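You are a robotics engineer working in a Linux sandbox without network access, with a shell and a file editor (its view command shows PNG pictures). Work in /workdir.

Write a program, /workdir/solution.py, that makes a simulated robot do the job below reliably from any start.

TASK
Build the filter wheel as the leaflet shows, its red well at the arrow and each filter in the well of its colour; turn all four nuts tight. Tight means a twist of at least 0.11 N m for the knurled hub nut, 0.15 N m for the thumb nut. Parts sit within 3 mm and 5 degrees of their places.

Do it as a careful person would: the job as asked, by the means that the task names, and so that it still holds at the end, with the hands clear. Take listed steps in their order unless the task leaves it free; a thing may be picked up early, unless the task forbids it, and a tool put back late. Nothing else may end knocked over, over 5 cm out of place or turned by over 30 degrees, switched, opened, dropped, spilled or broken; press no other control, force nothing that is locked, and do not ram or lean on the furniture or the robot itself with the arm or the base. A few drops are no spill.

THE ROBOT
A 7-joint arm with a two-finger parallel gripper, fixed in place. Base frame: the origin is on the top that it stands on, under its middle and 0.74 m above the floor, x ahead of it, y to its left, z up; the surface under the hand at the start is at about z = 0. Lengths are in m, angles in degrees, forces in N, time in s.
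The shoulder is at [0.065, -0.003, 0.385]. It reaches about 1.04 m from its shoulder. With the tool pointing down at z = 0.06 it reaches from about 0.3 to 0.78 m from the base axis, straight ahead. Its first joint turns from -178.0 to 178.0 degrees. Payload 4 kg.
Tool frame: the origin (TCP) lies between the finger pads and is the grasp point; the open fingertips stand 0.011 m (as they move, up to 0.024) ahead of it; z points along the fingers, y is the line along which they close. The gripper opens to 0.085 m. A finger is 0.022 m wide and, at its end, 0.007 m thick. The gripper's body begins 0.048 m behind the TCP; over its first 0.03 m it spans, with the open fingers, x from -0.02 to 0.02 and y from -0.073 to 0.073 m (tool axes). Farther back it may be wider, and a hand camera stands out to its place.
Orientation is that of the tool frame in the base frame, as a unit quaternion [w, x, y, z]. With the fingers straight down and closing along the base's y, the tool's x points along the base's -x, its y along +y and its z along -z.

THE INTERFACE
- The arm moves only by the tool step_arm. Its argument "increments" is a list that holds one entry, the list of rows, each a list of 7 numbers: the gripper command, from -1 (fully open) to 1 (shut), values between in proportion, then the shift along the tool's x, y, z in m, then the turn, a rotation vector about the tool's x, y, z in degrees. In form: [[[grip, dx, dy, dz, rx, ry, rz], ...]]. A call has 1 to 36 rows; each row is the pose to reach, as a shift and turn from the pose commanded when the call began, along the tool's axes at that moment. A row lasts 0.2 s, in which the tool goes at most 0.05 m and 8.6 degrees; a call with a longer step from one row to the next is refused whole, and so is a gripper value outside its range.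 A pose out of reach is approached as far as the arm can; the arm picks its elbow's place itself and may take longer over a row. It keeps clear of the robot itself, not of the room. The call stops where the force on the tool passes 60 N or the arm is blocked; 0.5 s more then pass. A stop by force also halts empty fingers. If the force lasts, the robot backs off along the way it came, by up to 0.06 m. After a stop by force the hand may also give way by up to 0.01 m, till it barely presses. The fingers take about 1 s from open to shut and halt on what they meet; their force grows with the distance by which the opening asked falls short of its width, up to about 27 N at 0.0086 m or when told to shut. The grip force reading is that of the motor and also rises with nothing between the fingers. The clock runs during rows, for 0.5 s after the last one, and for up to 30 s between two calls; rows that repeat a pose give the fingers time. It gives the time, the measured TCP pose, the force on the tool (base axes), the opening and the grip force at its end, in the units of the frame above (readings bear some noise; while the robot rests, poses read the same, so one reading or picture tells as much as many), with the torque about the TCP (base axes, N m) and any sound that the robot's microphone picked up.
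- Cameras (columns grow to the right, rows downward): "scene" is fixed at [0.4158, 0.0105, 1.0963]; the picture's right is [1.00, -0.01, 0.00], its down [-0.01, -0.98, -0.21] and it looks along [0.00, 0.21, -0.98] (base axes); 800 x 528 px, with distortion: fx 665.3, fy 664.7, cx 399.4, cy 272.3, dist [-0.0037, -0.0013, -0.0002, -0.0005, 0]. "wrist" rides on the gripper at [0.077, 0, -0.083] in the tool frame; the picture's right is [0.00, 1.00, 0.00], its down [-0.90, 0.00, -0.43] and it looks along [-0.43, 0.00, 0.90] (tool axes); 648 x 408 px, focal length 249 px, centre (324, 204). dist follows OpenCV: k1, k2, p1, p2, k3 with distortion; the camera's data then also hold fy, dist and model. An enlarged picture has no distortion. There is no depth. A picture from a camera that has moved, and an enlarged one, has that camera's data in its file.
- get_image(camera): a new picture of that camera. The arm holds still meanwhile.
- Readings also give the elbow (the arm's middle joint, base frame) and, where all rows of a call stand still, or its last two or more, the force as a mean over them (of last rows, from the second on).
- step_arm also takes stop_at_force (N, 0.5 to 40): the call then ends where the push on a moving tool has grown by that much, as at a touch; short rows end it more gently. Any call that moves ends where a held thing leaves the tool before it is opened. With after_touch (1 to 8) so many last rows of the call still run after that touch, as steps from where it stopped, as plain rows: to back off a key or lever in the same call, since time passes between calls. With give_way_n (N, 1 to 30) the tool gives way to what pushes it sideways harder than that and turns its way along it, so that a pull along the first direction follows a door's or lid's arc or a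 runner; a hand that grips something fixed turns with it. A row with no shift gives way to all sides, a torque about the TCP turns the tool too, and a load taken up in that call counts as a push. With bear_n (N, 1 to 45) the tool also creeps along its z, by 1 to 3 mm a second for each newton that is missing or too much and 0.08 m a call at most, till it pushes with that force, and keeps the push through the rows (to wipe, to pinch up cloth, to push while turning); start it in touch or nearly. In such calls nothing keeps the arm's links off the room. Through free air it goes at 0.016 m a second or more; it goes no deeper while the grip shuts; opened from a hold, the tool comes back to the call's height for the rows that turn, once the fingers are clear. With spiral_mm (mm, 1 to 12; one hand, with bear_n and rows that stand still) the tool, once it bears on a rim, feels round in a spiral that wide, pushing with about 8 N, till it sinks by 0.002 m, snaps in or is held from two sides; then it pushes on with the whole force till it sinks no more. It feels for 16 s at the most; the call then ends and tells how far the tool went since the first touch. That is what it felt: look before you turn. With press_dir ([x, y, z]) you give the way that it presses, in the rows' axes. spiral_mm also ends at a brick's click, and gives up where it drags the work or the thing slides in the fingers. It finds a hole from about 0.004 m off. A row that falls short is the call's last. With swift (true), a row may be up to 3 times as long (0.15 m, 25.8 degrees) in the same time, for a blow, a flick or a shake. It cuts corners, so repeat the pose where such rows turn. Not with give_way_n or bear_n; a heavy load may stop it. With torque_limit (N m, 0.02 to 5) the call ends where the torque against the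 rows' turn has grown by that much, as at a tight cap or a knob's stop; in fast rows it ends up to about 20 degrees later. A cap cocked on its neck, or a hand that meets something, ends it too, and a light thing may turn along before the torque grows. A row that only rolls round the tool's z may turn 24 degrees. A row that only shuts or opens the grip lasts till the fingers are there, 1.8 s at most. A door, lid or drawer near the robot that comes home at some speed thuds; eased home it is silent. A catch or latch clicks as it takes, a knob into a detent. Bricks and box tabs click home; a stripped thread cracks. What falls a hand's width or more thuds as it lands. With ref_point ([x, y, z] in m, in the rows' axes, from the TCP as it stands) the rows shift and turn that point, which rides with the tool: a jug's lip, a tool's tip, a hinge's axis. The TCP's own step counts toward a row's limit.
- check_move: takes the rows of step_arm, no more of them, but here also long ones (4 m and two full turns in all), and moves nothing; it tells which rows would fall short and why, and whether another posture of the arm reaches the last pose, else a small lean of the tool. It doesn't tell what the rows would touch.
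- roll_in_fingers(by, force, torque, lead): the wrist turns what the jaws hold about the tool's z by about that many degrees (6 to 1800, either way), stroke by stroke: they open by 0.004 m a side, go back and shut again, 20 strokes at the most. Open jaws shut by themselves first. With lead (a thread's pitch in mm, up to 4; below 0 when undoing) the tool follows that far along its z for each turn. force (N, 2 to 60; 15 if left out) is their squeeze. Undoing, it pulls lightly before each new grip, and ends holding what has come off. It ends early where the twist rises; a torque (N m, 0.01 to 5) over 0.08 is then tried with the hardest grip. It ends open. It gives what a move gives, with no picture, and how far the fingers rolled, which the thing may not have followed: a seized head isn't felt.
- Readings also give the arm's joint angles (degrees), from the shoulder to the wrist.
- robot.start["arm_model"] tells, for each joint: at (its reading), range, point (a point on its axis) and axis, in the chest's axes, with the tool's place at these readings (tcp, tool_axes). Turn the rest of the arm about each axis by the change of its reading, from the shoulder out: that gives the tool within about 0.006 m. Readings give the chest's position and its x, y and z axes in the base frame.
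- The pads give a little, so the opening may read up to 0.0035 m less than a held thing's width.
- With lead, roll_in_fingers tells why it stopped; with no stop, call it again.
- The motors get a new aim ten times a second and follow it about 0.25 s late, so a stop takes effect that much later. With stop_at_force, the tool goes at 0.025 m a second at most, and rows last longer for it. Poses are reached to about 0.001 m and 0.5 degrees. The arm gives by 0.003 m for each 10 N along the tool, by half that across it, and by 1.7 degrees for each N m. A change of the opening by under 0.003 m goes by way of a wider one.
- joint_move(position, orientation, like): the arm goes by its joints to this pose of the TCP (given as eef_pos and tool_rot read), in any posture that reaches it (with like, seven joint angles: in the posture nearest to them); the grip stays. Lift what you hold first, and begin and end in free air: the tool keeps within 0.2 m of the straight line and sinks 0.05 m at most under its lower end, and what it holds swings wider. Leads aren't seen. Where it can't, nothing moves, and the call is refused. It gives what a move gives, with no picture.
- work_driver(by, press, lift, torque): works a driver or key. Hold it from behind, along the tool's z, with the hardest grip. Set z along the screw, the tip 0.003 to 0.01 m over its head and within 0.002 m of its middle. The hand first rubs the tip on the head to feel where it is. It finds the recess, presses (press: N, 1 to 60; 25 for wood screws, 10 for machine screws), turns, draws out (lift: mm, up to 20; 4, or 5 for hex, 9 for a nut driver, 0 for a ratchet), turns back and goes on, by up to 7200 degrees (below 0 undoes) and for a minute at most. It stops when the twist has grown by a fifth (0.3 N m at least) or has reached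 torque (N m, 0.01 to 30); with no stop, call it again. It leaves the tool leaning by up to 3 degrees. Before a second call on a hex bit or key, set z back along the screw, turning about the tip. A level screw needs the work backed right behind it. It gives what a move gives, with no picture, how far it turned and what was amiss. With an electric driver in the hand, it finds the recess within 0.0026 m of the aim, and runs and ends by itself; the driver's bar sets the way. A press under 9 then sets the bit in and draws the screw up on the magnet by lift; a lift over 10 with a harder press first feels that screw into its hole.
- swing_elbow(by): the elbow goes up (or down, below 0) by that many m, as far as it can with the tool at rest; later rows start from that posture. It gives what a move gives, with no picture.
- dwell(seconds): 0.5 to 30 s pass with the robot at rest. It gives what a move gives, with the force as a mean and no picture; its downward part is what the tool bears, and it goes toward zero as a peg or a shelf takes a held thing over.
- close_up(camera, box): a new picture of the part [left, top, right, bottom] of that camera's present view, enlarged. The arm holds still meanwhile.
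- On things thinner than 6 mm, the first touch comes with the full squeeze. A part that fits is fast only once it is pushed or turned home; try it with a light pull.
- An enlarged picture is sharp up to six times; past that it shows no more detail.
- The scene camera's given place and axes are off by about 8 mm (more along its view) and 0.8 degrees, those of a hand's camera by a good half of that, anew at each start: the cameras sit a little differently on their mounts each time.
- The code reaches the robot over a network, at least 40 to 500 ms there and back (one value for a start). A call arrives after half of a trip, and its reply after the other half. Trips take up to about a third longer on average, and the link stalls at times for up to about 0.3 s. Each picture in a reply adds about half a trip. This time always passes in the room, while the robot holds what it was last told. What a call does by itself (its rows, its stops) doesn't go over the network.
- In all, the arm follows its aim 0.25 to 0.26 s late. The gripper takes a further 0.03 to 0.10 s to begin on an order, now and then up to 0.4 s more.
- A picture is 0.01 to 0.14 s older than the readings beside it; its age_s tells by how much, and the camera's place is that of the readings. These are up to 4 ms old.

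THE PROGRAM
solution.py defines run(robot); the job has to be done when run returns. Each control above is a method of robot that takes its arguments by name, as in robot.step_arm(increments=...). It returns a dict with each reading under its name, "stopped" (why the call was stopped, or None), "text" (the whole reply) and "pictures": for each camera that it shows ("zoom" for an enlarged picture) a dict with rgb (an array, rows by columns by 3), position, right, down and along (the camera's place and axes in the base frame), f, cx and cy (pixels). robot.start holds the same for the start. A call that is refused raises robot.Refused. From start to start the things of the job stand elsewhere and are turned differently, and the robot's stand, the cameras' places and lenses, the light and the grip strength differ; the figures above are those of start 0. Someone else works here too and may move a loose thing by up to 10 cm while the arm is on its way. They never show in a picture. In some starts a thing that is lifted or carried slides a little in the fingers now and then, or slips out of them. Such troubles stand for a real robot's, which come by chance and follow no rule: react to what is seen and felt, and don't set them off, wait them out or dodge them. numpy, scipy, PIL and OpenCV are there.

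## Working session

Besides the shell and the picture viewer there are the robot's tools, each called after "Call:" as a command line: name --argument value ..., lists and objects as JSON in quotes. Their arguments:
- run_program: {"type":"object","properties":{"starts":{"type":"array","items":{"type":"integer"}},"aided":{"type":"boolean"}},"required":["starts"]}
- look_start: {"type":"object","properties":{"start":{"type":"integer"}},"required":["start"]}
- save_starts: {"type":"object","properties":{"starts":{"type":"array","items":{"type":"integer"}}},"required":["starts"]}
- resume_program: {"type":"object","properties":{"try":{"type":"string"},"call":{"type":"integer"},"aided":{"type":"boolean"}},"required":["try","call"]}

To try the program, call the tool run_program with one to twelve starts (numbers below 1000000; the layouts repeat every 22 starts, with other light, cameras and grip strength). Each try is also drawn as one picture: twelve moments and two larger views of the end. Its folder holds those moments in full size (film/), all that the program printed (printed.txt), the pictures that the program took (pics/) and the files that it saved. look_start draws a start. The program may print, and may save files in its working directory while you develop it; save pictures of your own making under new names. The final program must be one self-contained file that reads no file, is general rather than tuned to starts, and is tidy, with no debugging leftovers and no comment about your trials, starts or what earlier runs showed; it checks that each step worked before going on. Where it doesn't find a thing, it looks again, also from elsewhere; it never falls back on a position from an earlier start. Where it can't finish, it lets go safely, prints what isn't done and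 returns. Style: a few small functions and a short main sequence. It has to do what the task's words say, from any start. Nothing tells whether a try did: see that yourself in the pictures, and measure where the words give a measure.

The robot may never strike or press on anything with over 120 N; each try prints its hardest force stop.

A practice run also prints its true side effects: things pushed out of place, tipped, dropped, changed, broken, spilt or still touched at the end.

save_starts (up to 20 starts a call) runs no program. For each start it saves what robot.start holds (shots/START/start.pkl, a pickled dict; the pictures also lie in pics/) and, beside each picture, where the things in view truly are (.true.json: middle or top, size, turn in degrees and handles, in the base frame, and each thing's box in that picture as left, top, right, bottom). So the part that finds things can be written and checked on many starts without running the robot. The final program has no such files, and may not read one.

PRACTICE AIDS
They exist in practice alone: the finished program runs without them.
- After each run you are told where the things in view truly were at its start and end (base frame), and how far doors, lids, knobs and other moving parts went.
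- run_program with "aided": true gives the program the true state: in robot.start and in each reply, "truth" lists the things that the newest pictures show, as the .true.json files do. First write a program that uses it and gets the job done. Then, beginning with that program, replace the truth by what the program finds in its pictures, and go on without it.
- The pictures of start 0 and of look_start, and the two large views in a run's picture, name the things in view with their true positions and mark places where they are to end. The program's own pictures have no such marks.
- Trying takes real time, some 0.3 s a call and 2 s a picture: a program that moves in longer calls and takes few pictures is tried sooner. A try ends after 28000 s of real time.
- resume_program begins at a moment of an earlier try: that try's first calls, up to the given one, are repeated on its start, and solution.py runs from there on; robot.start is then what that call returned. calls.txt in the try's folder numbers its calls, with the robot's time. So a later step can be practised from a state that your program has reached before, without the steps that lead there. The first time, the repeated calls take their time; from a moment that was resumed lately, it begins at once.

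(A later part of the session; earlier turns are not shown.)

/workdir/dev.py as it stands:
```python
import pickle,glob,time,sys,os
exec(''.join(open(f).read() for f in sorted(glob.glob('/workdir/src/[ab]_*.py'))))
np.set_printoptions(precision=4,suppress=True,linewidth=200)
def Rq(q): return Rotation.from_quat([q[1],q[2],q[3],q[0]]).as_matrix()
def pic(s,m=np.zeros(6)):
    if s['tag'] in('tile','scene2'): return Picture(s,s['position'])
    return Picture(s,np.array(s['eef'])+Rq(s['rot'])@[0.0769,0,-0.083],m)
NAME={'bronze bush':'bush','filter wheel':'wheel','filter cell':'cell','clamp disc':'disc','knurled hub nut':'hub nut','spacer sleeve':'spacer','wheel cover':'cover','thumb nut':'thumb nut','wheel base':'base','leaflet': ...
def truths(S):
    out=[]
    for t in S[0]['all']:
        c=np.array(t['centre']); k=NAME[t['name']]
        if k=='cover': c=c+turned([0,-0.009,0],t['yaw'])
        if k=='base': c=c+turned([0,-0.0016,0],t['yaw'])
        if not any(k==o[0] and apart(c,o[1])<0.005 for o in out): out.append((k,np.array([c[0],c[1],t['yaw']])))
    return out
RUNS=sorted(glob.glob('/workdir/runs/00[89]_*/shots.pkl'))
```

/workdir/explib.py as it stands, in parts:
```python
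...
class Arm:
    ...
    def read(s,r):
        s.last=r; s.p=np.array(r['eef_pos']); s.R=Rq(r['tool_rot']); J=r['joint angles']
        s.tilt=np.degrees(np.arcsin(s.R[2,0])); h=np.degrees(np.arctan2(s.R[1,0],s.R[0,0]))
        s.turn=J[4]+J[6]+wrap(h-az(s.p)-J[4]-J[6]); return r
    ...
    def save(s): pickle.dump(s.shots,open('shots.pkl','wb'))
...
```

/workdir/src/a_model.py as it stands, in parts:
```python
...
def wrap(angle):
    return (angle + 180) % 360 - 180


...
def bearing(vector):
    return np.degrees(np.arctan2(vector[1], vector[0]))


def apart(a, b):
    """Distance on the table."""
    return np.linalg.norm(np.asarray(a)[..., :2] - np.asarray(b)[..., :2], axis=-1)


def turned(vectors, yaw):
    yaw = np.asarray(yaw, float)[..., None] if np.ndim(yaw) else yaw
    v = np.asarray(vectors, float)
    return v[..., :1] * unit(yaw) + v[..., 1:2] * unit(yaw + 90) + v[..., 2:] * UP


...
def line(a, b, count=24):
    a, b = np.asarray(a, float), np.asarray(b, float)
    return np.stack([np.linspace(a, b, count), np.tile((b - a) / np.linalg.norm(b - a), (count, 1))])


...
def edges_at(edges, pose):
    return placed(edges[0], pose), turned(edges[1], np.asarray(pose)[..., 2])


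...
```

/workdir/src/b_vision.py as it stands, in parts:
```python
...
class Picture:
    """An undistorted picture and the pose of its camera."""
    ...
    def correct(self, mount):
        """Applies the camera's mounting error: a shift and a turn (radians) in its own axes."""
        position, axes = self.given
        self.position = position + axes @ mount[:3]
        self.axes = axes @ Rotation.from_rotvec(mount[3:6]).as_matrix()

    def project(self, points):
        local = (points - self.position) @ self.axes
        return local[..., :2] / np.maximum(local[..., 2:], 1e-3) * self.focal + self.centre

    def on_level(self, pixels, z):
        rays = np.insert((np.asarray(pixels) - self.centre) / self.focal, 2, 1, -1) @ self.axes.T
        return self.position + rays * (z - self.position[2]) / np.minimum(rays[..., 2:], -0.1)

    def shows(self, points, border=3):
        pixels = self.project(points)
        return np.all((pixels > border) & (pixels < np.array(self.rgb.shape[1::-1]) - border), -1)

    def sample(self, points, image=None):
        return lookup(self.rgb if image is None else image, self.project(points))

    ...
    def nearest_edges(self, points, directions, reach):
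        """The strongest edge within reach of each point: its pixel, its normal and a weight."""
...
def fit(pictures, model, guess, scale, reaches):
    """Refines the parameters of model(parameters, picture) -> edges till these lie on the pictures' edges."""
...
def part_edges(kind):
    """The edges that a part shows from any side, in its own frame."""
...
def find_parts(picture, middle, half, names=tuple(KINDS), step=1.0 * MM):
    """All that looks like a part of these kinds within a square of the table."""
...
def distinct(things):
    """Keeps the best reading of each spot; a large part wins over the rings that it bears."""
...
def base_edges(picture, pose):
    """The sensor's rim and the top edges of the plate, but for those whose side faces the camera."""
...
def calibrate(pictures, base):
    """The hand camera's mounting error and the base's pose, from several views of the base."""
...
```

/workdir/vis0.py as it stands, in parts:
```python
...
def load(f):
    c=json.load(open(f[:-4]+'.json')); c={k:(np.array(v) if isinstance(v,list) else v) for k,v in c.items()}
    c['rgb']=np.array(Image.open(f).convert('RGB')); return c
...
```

```bash
cd /workdir; cat >> src/b_vision.py <<'E'

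def refine(pictures, edges, pose, reaches=(2.0, 1.0, 0.6)):
    """The pose (x, y, yaw) at which these edges lie best on the pictures', and the share of them that do."""
    return fit(pictures, lambda values, _: edges_at(edges, values), pose, np.array([MM, MM, 1]), np.array(reaches) * MM)

E
cat > e4.py <<'E'
exec(open('dev.py').read())
cal=pickle.load(open('cal.pkl','rb')); E={}
for f in RUNS:
    S=pickle.load(open(f,'rb')); T=truths(S); m=cal[f]; msg=[]
    for i,s in enumerate(S):
        if s['tag']!='near': continue
        p=pic(s,m); w=pic(S[i-1],m); c=p.on_level([324,204],0.01)
        k,t=min([x for x in T if x[0] not in('base','leaflet')],key=lambda x:apart(x[1],c))
        t0=time.time()
        L=[l for l in distinct(find_parts(w,t,0.14)) if apart(l.pose,t)<0.01]
        if not L or L[0].kind!=k: msg.append(f'[{k}? {L}]'); continue
        dt=time.time()-t0
        a,ga=refine([w],part_edges(k),L[0].pose); b,gb=refine([p],part_edges(k),L[0].pose)
        az=bearing(t-[.06,0,0]); e=turned((b-t)*[1e3,1e3,0],-az); e2=turned((b-a)*[1e3,1e3,0],-az)
        E.setdefault(k,[]).append([*e[:2],wrap(b[2]-t[2]) if k in('wheel','cover') else 0,*e2[:2],gb,L[0].score,dt])
    if msg: print(f[-17:-10],msg)
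for k,v in E.items():
    v=np.array(v); print(f'{k:10}',len(v),'mean',v.mean(0).round(2),'sd',v.std(0).round(2)[:5],'min',v.min(0)[5:7].round(2),'max',np.abs(v).max(0)[:3].round(2))
E
python3 e4.py
```

```text
cell       18 mean [ 0.59 -0.02  0.   -0.   -0.02  0.94  0.82  0.46] sd [0.5  0.31 0.   0.14 0.14] min [0.65 0.72] max [1.57 0.53 0.  ]
cover      18 mean [-0.55 -0.99 -0.49  0.03 -0.06  0.55  0.66  0.46] sd [0.99 1.42 0.81 0.29 0.2 ] min [0.44 0.59] max [2.17 2.67 1.64]
hub nut    3 mean [ 0.43 -0.2   0.   -0.2  -0.11  0.98  0.8   0.48] sd [0.59 0.58 0.   0.27 0.09] min [0.96 0.79] max [1.25 1.02 0.  ]
spacer     62 mean [0.81 0.01 0.   0.05 0.04 0.76 0.66 0.47] sd [0.48 0.48 0.   0.19 0.17] min [0.46 0.52] max [2.16 1.23 0.  ]
disc       17 mean [ 0.18 -0.08  0.    0.03  0.03  0.93  0.68  0.47] sd [0.52 0.42 0.   0.21 0.08] min [0.79 0.64] max [1.55 0.91 0.  ]
thumb nut  5 mean [ 0.92  0.07  0.    0.14 -0.15  0.97  0.84  0.46] sd [0.42 0.38 0.   0.32 0.19] min [0.94 0.81] max [1.39 0.6  0.  ]
wheel      3 mean [ 0.08 -0.2   0.61 -0.07  0.    0.96  0.89  0.51] sd [0.02 0.39 0.28 0.1  0.06] min [0.95 0.77] max [0.11 0.74 0.85]
bush       1 mean [ 0.94 -0.08  0.   -0.56  0.09  0.81  0.74  0.51] sd [0. 0. 0. 0. 0.] min [0.81 0.74] max [0.94 0.08 0.  ]
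```

```bash
cd /workdir; cat > e5.py <<'E'
exec(open('dev.py').read())
cal=pickle.load(open('cal.pkl','rb')); R=[]
for f in RUNS:
    S=pickle.load(open(f,'rb')); T=truths(S); B=[t[1] for t in T if t[0]=='base'][0]
    P=[pic(s) for s in S if s['tag']=='cal']
    m,b,ag=calibrate(P,B)
    E={p:base_edges(p,b) for p in P}
    def model(v,p):
        p.correct(v[:6]); e=E[p].copy()
        e[0,40:]=(e[0,40:]-BASE_MIDDLE)*[1+v[10]/.0944,1+v[11]/.093,1]+BASE_MIDDLE
        e[0,:40]=(e[0,:40]-SENSOR)*(1+v[12]/.0119)+SENSOR+[0,v[13],v[14]]
        e[0,:,2]+=v[9]
        return edges_at(e,v[6:9])
    v,ag2=fit(P,model,np.r_[m,b,np.zeros(6)],np.r_[[MM]*8,.3,[MM]*6],[.001,.0006,.0005])
    R.append(np.r_[v[9:]*1e3,(v[:6]-m)*1e3]); print(f[-17:-10],R[-1].round(2),round(ag,2),round(ag2,2))
print(np.mean(R,0).round(2),np.std(R,0).round(2))
E
python3 e5.py
```

```text
start44 [-0.29  0.59  0.49 -0.07 -0.03  0.58  0.16  0.26 -0.92  0.15 -1.78  3.98] 0.87 0.87
start45 [-0.77  0.26  0.16 -0.15  0.15  0.91 -0.44  0.28  0.3   1.68  1.54  0.21] 0.85 0.86
start46 [-0.7   0.55  0.43 -0.09  0.03  0.89 -0.23  0.43 -0.35  1.32  0.83  0.24] 0.89 0.86
start47 [ 0.36  0.47  0.29 -0.09 -0.08  0.7  -0.21  0.62 -1.15  0.65  0.17  2.51] 0.86 0.89
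start48 [-0.3   0.29  0.18 -0.1   0.09  0.66 -0.24  0.39 -0.12  1.29  0.85  0.5 ] 0.87 0.87
start49 [-1.51  0.06  0.03 -0.11  0.16  0.93 -0.11 -0.43  1.36  0.7  -1.19  6.74] 0.79 0.83
start50 [-1.78 -0.39 -0.4  -0.23  0.58  1.28  0.06 -0.4   3.12  1.87 -3.41 12.71] 0.78 0.82
start51 [-0.52  0.38  0.2  -0.14 -0.03  0.77 -0.03  0.01 -0.12  0.19 -0.69  3.58] 0.83 0.88
start53 [ 0.39 -0.06 -0.1  -0.13  0.36  0.98  0.04  0.61  0.01  1.41 -0.26  0.9 ] 0.81 0.84
start55 [-0.15  0.45  0.34 -0.16  0.02  0.79 -0.13  0.44 -0.74  0.83  0.9  -1.79] 0.89 0.9
start56 [-0.62  0.24  0.1  -0.11  0.09  0.56  0.1  -0.07  0.35  0.46 -0.64  0.93] 0.88 0.88
start57 [-1.2   0.52  0.39 -0.22  0.01  0.92 -0.21 -0.08 -0.09  0.86  1.01 -1.34] 0.83 0.92
start59 [-0.76  0.84  0.66 -0.19 -0.14  0.8   0.74  0.28 -0.97  1.13 -1.83 -1.5 ] 0.83 0.88
start62 [-0.53  0.51  0.47 -0.06  0.04  0.83 -0.05  0.48 -0.47  1.26 -0.03  1.39] 0.84 0.85
start63 [ 1.27  0.16  0.13 -0.09  0.21  0.74  0.04  0.83 -1.35  0.31 -0.3   0.35] 0.89 0.9
start64 [-0.49 -0.59 -0.69 -0.11  0.59  0.47 -0.17 -0.36  2.27  0.72  0.45  0.65] 0.77 0.79
[-0.47  0.27  0.17 -0.13  0.13  0.8  -0.04  0.21  0.07  0.93 -0.27  1.88] [0.71 0.36 0.33 0.05 0.21 0.19 0.25 0.37 1.19 0.5  1.26 3.51]
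```

```bash
cd /workdir; sed -i "s/    m,b,ag=calibrate(P,B)/    for p in P: p.rgb=np.repeat((p.rgb@np.float32(eval(sys.argv[1])))[...,None],3,2)\n    m,b,ag=calibrate(P,B)/" e5.py; python3 e5.py "[-.6,0,.6]" | tail -17;  python3 -c "
import pickle,numpy as np
from PIL import Image
im=Image.new('RGB',(1944,816))
for k,n in enumerate(['009_start50','009_start59','009_start64']):
    S=[s for s in pickle.load(open(f'runs/{n}/shots.pkl','rb')) if s['tag']=='cal']
    im.paste(Image.fromarray(S[2]['rgb']),(k*648,0)); im.paste(Image.fromarray(S[1]['rgb']),(k*648,408))
im.save('v/a.png')"
```

```text
start44 [-0.62  0.65  0.68 -0.06 -0.16  0.84  0.02  0.41 -1.07  0.77  0.56 -2.33] 0.93 0.95
start45 [-0.23  0.12 -0.04 -0.15  0.12  0.73  0.15  0.25  0.14  1.01 -0.13 -1.87] 0.91 0.92
start46 [-0.88  0.07  0.03 -0.13  0.11  0.95  0.07  0.06  0.71  1.31  0.47 -3.49] 0.98 0.99
start47 [ 0.05  0.48  0.18 -0.1  -0.    0.97  0.04  0.73 -0.83  1.79 -1.25  4.11] 0.88 0.93
start48 [ 0.97  0.2   0.17 -0.08  0.05  0.62 -0.05  0.88 -1.31  1.11 -1.77  7.77] 0.88 0.87
start49 [-1.79 -0.23 -0.18 -0.14  0.2   1.02 -0.16 -0.75  2.25  0.47 -1.86 10.05] 0.86 0.89
start50 [-2.32 -0.17 -0.16 -0.24  0.43  1.7   0.49 -0.37  3.    2.2  -5.18 13.84] 0.84 0.88
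start51 [-0.73  0.44  0.35 -0.1  -0.05  0.8  -0.35  0.06 -0.31  0.49  0.75  2.28] 0.92 0.95
start53 [ 0.36 -0.2  -0.17 -0.15  0.28  0.94  0.08  0.42  0.22  1.08 -0.23 -0.13] 0.89 0.91
start55 [-0.46  0.18  0.13 -0.16  0.08  0.91 -0.13  0.21  0.07  1.07  0.06  1.45] 0.96 0.97
start56 [-0.87  0.21  0.33 -0.09 -0.01  0.8   0.14  0.08  0.11  1.07  0.13 -3.01] 0.94 0.95
start57 [-1.6   0.29  0.26 -0.21  0.03  1.13 -0.07 -0.49  0.69  0.17  1.02 -3.53] 0.86 0.94
start59 [-0.88  0.21  0.26 -0.22  0.16  1.16  0.44  0.25  0.37  1.92 -2.12  3.11] 0.87 0.91
start62 [-0.3   0.29  0.25 -0.06 -0.01  0.63 -0.14  0.23 -0.41  0.66  0.13  1.36] 0.94 0.95
start63 [ 1.05  0.11  0.15 -0.09  0.14  0.79  0.21  0.75 -1.25  0.56 -0.84  0.23] 0.91 0.94
start64 [-1.16 -0.61 -0.46 -0.14  0.27  0.66  0.19 -0.59  2.59  0.82 -1.68  4.14] 0.84 0.83
[-0.59  0.13  0.11 -0.13  0.1   0.92  0.06  0.13  0.31  1.03 -0.75  2.12] [0.89 0.3  0.26 0.05 0.14 0.26 0.21 0.47 1.27 0.54 1.51 4.85]
```

View /workdir/v/a.png

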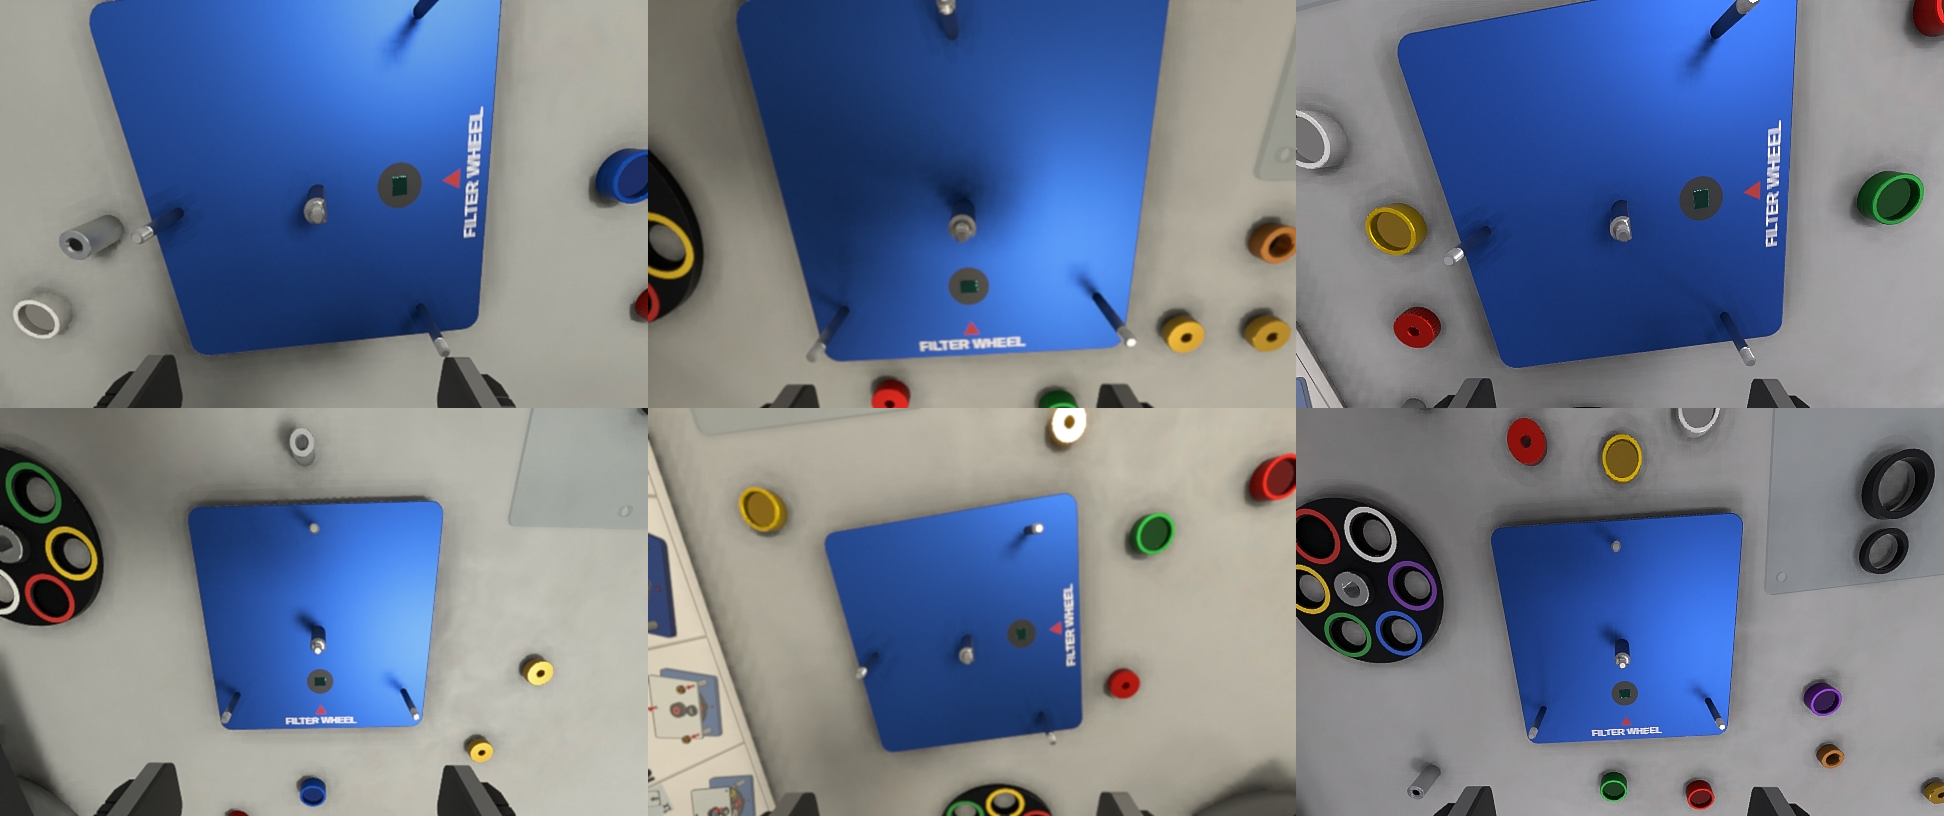

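```bash
cd /workdir; cat > e5.py <<'E'
exec(open('dev.py').read())
R=[]
for f in RUNS:
    S=pickle.load(open(f,'rb')); T=truths(S); B=[t[1] for t in T if t[0]=='base'][0]
    P=[pic(s) for s in S if s['tag']=='cal']
    for p in P: p.rgb=np.repeat((p.rgb@np.float32([-.6,0,.6]))[...,None],3,2); p.f0=p.focal
    m,b,ag=calibrate(P,B)
    E={p:base_edges(p,b) for p in P}
    out=[]
    for free in eval(sys.argv[1]):
        k=np.zeros(8); k[list(free)]=1
        def model(v,p):
            w=v[9:]*k
            p.correct(v[:6]); e=E[p].copy(); p.focal=p.f0*(1+w[2])
            e[0,40:]=(e[0,40:]-BASE_MIDDLE)*[1+w[1]/.0944,1+w[1]/.093,1]+BASE_MIDDLE
            e[0,:40]=(e[0,:40]-SENSOR)*(1-.13/11.9)+SENSOR+[0,0,0.0008+w[5]]
            e[0,:,2]+=w[0]
            Q,D=edges_at(e,v[6:9]); Q[:,2]+=(Q[:,:2]-v[6:8])@w[3:5]
            return Q,D
        v,ag2=fit(P,model,np.r_[m,b,np.zeros(8)],np.r_[[MM]*8,.3,[MM]*2,[5*MM]*3,[MM]*3],[.001,.0006,.0005])
        r=[]
        for p in P:
            Q,D=model(v,p); px,n,w=p.nearest_edges(Q,D,.0005); r.append((((p.project(Q)-px)*n).sum(1)*w)[w>0])
        out.append(f'{np.median(np.abs(np.concatenate(r))):.3f} {(v[9:][list(free)]*1e3).round(1)}')
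    print(f[-17:-10],' | '.join(out))
E
python3 e5.py "[(),(2,),(3,4),(0,2,3,4),(0,1,2,3,4,5)]"
```

```text
start44 0.164 [] | 0.141 [6.4] | 0.164 [ 2.7 -2. ] | 0.000 [-0.7  6.1  1.5 -2.6] | 0.000 [-0.6  0.3  4.7  1.3 -1.1  0. ]
start45 0.158 [] | 0.158 [0.3] | 0.158 [ 2.3 -1.5] | 0.139 [ 0.5  0.7  2.2 -1.5] | 0.139 [ 0.3  0.2  0.3  3.1 -1.1 -0.2]
start46 0.000 [] | 0.000 [0.5] | 0.000 [ 1.5 -0.2] | 0.000 [-0.8  0.7  0.8 -0.5] | 0.000 [-0.8  0.2 -0.9  0.9  0.   0.1]
start47 0.166 [] | 0.166 [1.5] | 0.166 [ 1.9 -0.5] | 0.158 [0.  1.8 1.3 0.1] | 0.167 [ 0.1  0.5 -3.7 -0.  -0.5  0. ]
start48 0.139 [] | 0.139 [-1.3] | 0.000 [ 0.9 -1.4] | 0.000 [ 1.3 -0.3  0.9 -0.2] | 0.140 [ 1.3  0.3 -2.7  0.6  1.  -0.2]
start49 0.159 [] | 0.159 [1.7] | 0.159 [2.8 0.6] | 0.159 [-1.7  1.   2.3  0.4] | 0.159 [-1.6  0.1  0.6  2.5  1.  -0.1]
start50 0.165 [] | 0.176 [-1.7] | 0.176 [ 1.1 -2.4] | 0.165 [-2.2 -5.2  0.2 -2.3] | 0.166 [-2.3  0.6 -6.5 -0.1 -0.4  0.7]
start51 0.171 [] | 0.171 [1.] | 0.172 [-1.1 -0.2] | 0.171 [-0.9  2.9 -1.8  0.3] | 0.148 [-1.3  0.4  0.8 -3.5  0.5  0.1]
start53 0.138 [] | 0.138 [-0.1] | 0.138 [ 1.4 -1.6] | 0.138 [ 0.2 -0.7  1.7 -1.4] | 0.138 [ 0.3  0.1 -1.4  1.5 -1.3 -0.1]
start55 0.146 [] | 0.000 [2.5] | 0.073 [-0.1 -1.4] | 0.000 [-0.3  2.2 -0.2 -1.4] | 0.000 [-0.3  0.2  0.8  0.4 -0.7  0. ]
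start56 0.161 [] | 0.161 [2.7] | 0.162 [-1.1  0.7] | 0.139 [-1.   3.7 -0.1 -1.5] | 0.139 [-0.9  0.2  2.2 -0.5  0.  -0. ]
start57 0.165 [] | 0.165 [-1.] | 0.165 [2.  0.1] | 0.164 [-1.1  0.8  1.2  0.6] | 0.143 [-1.4  0.4 -0.8  1.8  2.2  0.3]
start59 0.158 [] | 0.158 [2.2] | 0.158 [-0.2 -2.1] | 0.158 [-0.7  2.5 -0.4 -1.5] | 0.140 [-0.9  0.6 -4.4  0.4 -0.1  0.3]
start62 0.000 [] | 0.000 [1.4] | 0.000 [ 0.9 -0.5] | 0.000 [-0.3  2.1  0.7 -0.2] | 0.000 [-0.3  0.2  0.7  1.4  0.3 -0.1]
start63 0.138 [] | 0.138 [1.] | 0.138 [-1.  -3.6] | 0.000 [ 1.  -0.3  0.4 -3.4] | 0.000 [ 1.1  0.2 -1.1 -0.1 -2.  -0.1]
start64 0.167 [] | 0.167 [-0.9] | 0.167 [-1.8 -0.5] | 0.167 [-1.5 -2.4 -3.6 -3.3] | 0.167 [-1.4 -0.2 -1.1 -2.4 -2.3 -0.4]
```

```bash
cd /workdir; cat > e6.py <<'E'
exec(open('dev.py').read())
from PIL import Image
S=pickle.load(open('runs/006_start15/shots.pkl','rb'))
out=[]
for s in S:
    if s['position'][2]<0.5: continue
    p=Picture(s,s['position']); R=Rq(s['rot']); v=R.T@(p.position-s['eef']); v/=np.linalg.norm(v)
    print(s['tag'],v.round(2),s['width'],s['f'])
    out.append((s,p,R,v))
a=max(out,key=lambda o:abs(o[3][1])); b=max(out,key=lambda o:abs(o[3][0])); c=min(out,key=lambda o:o[3][0]*np.sign(b[3][0]))
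im=[]
for (s,p,R,v),ax in[(a,0),(b,1),(c,1)]:
    u,w=np.meshgrid(np.arange(-140,140,.5),np.arange(-300,40,.5)); P=np.zeros(u.shape+(3,)); P[...,ax]=u*MM; P[...,2]=w*MM
    r=np.uint8(np.clip((p.sample(P@R.T+s['eef'])/255)**.6*255,0,255)).copy()
    for k in range(-120,140,20): cv2.line(r,((k+140)*2,0),((k+140)*2,680),(255,0,0) if k==0 else (0,160,255),1); cv2.putText(r,str(k),((k+140)*2-12,670),0,.35,(255,255,0))
    for k in range(-280,40,20): cv2.line(r,(0,(k+300)*2),(560,(k+300)*2),(255,0,0) if k==0 else (0,160,255),1); cv2.putText(r,str(k),(0,(k+300)*2),0,.35,(255,255,0))
    im.append(r); print(v,s['width'])
Image.fromarray(np.hstack(im)).save('v/a.png')
E
python3 e6.py
```

```text
s [ 0.51  0.48 -0.71] 0.0854 595.7
s [ 0.66  0.55 -0.52] 0.0854 595.7
hand [ 0.7  -0.01 -0.71] 0.0854 1813.2
hand [ 0.7  -0.01 -0.71] 0.0257 1813.2
hand [-0.7   0.01 -0.71] 0.0854 1813.2
hand [-0.7   0.01 -0.71] 0.0257 1813.2
[ 0.6553  0.5451 -0.5229] 0.0854
[ 0.704  -0.0147 -0.71  ] 0.0257
[-0.7039  0.0059 -0.7102] 0.0854
```

View /workdir/v/a.png

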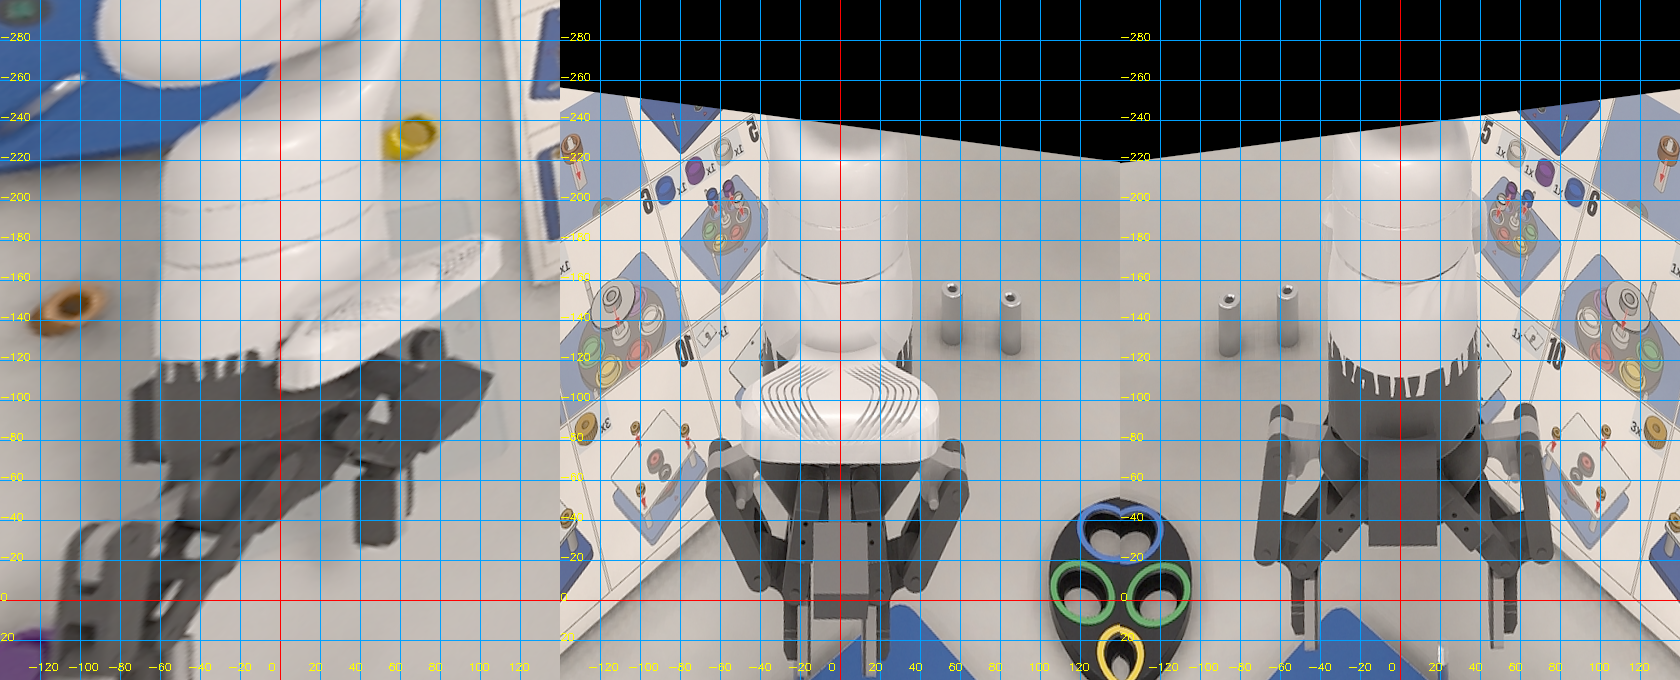

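```bash
cd /workdir; cat > e6.py <<'E'
exec(open('dev.py').read())
from PIL import Image
out=[]
for f in RUNS:
  S=pickle.load(open(f,'rb'))
  for s in S:
    if s['tag'] not in('tile','scene2'): continue
    p=Picture(s,s['position']); R=Rq(s['rot']); v=R.T@(p.position-s['eef']); v/=np.linalg.norm(v)
    if p.shows(np.array([[.1,0,-.1],[-.08,0,-.1],[0,0,0],[0,0,-.15]])@R.T+s['eef']).all(): out.append((abs(v[1])-2*abs(v[0]),s,p,R,v))
out.sort(key=lambda o:-o[0]); im=[]
for _,s,p,R,v in out[:3]:
    u,w=np.meshgrid(np.arange(-140,140,.5),np.arange(-300,40,.5)); P=np.zeros(u.shape+(3,)); P[...,0]=u*MM; P[...,2]=w*MM
    r=np.uint8(np.clip((p.sample(P@R.T+s['eef'])/255)**.6*255,0,255)).copy()
    for k in range(-120,140,20): cv2.line(r,((k+140)*2,0),((k+140)*2,680),(255,0,0) if k==0 else (0,160,255),1); cv2.putText(r,str(k),((k+140)*2-12,670),0,.35,(255,255,0))
    for k in range(-280,40,20): cv2.line(r,(0,(k+300)*2),(560,(k+300)*2),(255,0,0) if k==0 else (0,160,255),1); cv2.putText(r,str(k),(0,(k+300)*2),0,.35,(255,255,0))
    im.append(r[200:]); print(v,s['width'])
Image.fromarray(np.hstack(im)).save('v/a.png')
E
python3 e6.py
```

```text
[-0.0271  0.857  -0.5146] 0.0852
[-0.0051  0.6539 -0.7566] 0.0851
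[-0.0553  0.7364 -0.6742] 0.0851
```

View /workdir/v/a.png

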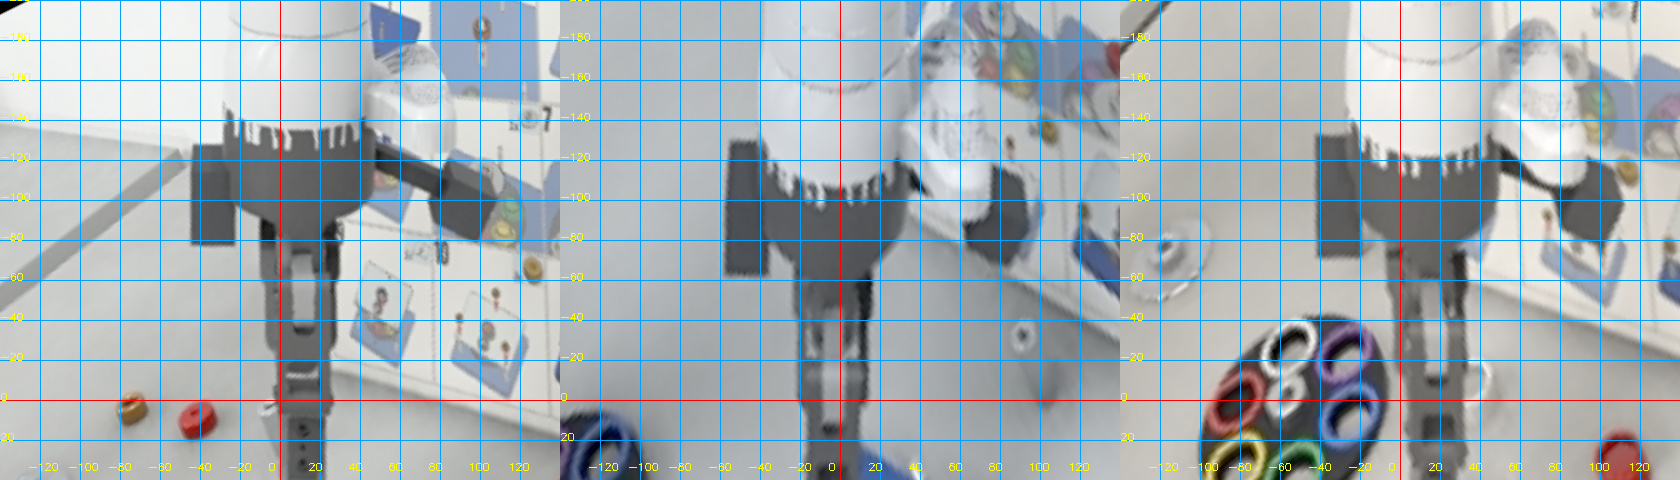

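```bash
cd /workdir; cat > e7.py <<'E'
exec(open('dev.py').read())
from PIL import Image
def P(i):
    s=pickle.load(open(f'shots/{i}/start.pkl','rb'))['pictures']['scene']; return Picture(s,s['position'])
def tri(obs):
    r=least_squares(lambda x:np.concatenate([P(i).project(x)-np.array(uv)*4/3 for i,uv in obs]),[.1,.1,.1]); print(r.x,r.fun.round(1))
tri([(0,(153,208)),(13,(206,141)),(15,(242,82)),(16,(150,200)),(3,(146,160))])
tri([(0,(143,388)),(15,(117,166)),(16,(142,359)),(3,(119,304))])
tri([(3,(17,296)),(6,(0,0))][:1]+[(0,(26,386))])
im=Image.new('RGB',(1800,600))
for k,(i,b) in enumerate([(13,(20,60,340,380)),(15,(100,20,420,340)),(2,(0,180,320,500))]): im.paste(Image.fromarray(np.uint8(P(i).rgb)).crop(b).resize((600,600),Image.LANCZOS),(k*600,0))
im.save('v/a.png')
import json
for i in range(22):
    T=json.load(open(f'shots/{i}/pics/000_scene.true.json'))['things']
    print(i,[(t['name'][:9],t['centre'][:2]) for t in T if t['centre'][0]<0.2 and t['centre'][1]<0.3])
E
python3 e7.py
```

```text
[0.1186 0.2174 0.0928] [ 0.1  3.4  2.5 -2.5 -3.1 -2.9  1.9 -6.7  0.7  8.1]
[ 0.0764 -0.1311  0.0809] [-25.4   1.7  87.4  16.2 -27.   -5.2 -25.7   9.9]
[-0.089  -0.1171  0.1238] [-1.3 -0.1  1.2 -0.1]
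0 [('clamp dis', [-0.009, 0.285]), ('spacer sl', [0.165, 0.235])]
1 []
2 [('bronze bu', [0.14, 0.016]), ('clamp dis', [0.095, 0.263])]
3 [('filter wh', [0.198, 0.264])]
4 [('clamp dis', [0.095, 0.297])]
5 [('filter ce', [0.158, 0.173])]
6 [('clamp dis', [-0.037, 0.269])]
7 [('filter wh', [0.195, 0.254])]
8 []
9 []
10 [('clamp dis', [0.182, 0.201])]
11 []
12 []
13 []
14 []
15 [('clamp dis', [0.146, 0.246])]
16 []
17 []
18 [('clamp dis', [0.032, 0.283])]
19 [('filter wh', [0.178, 0.298])]
20 []
21 []
```

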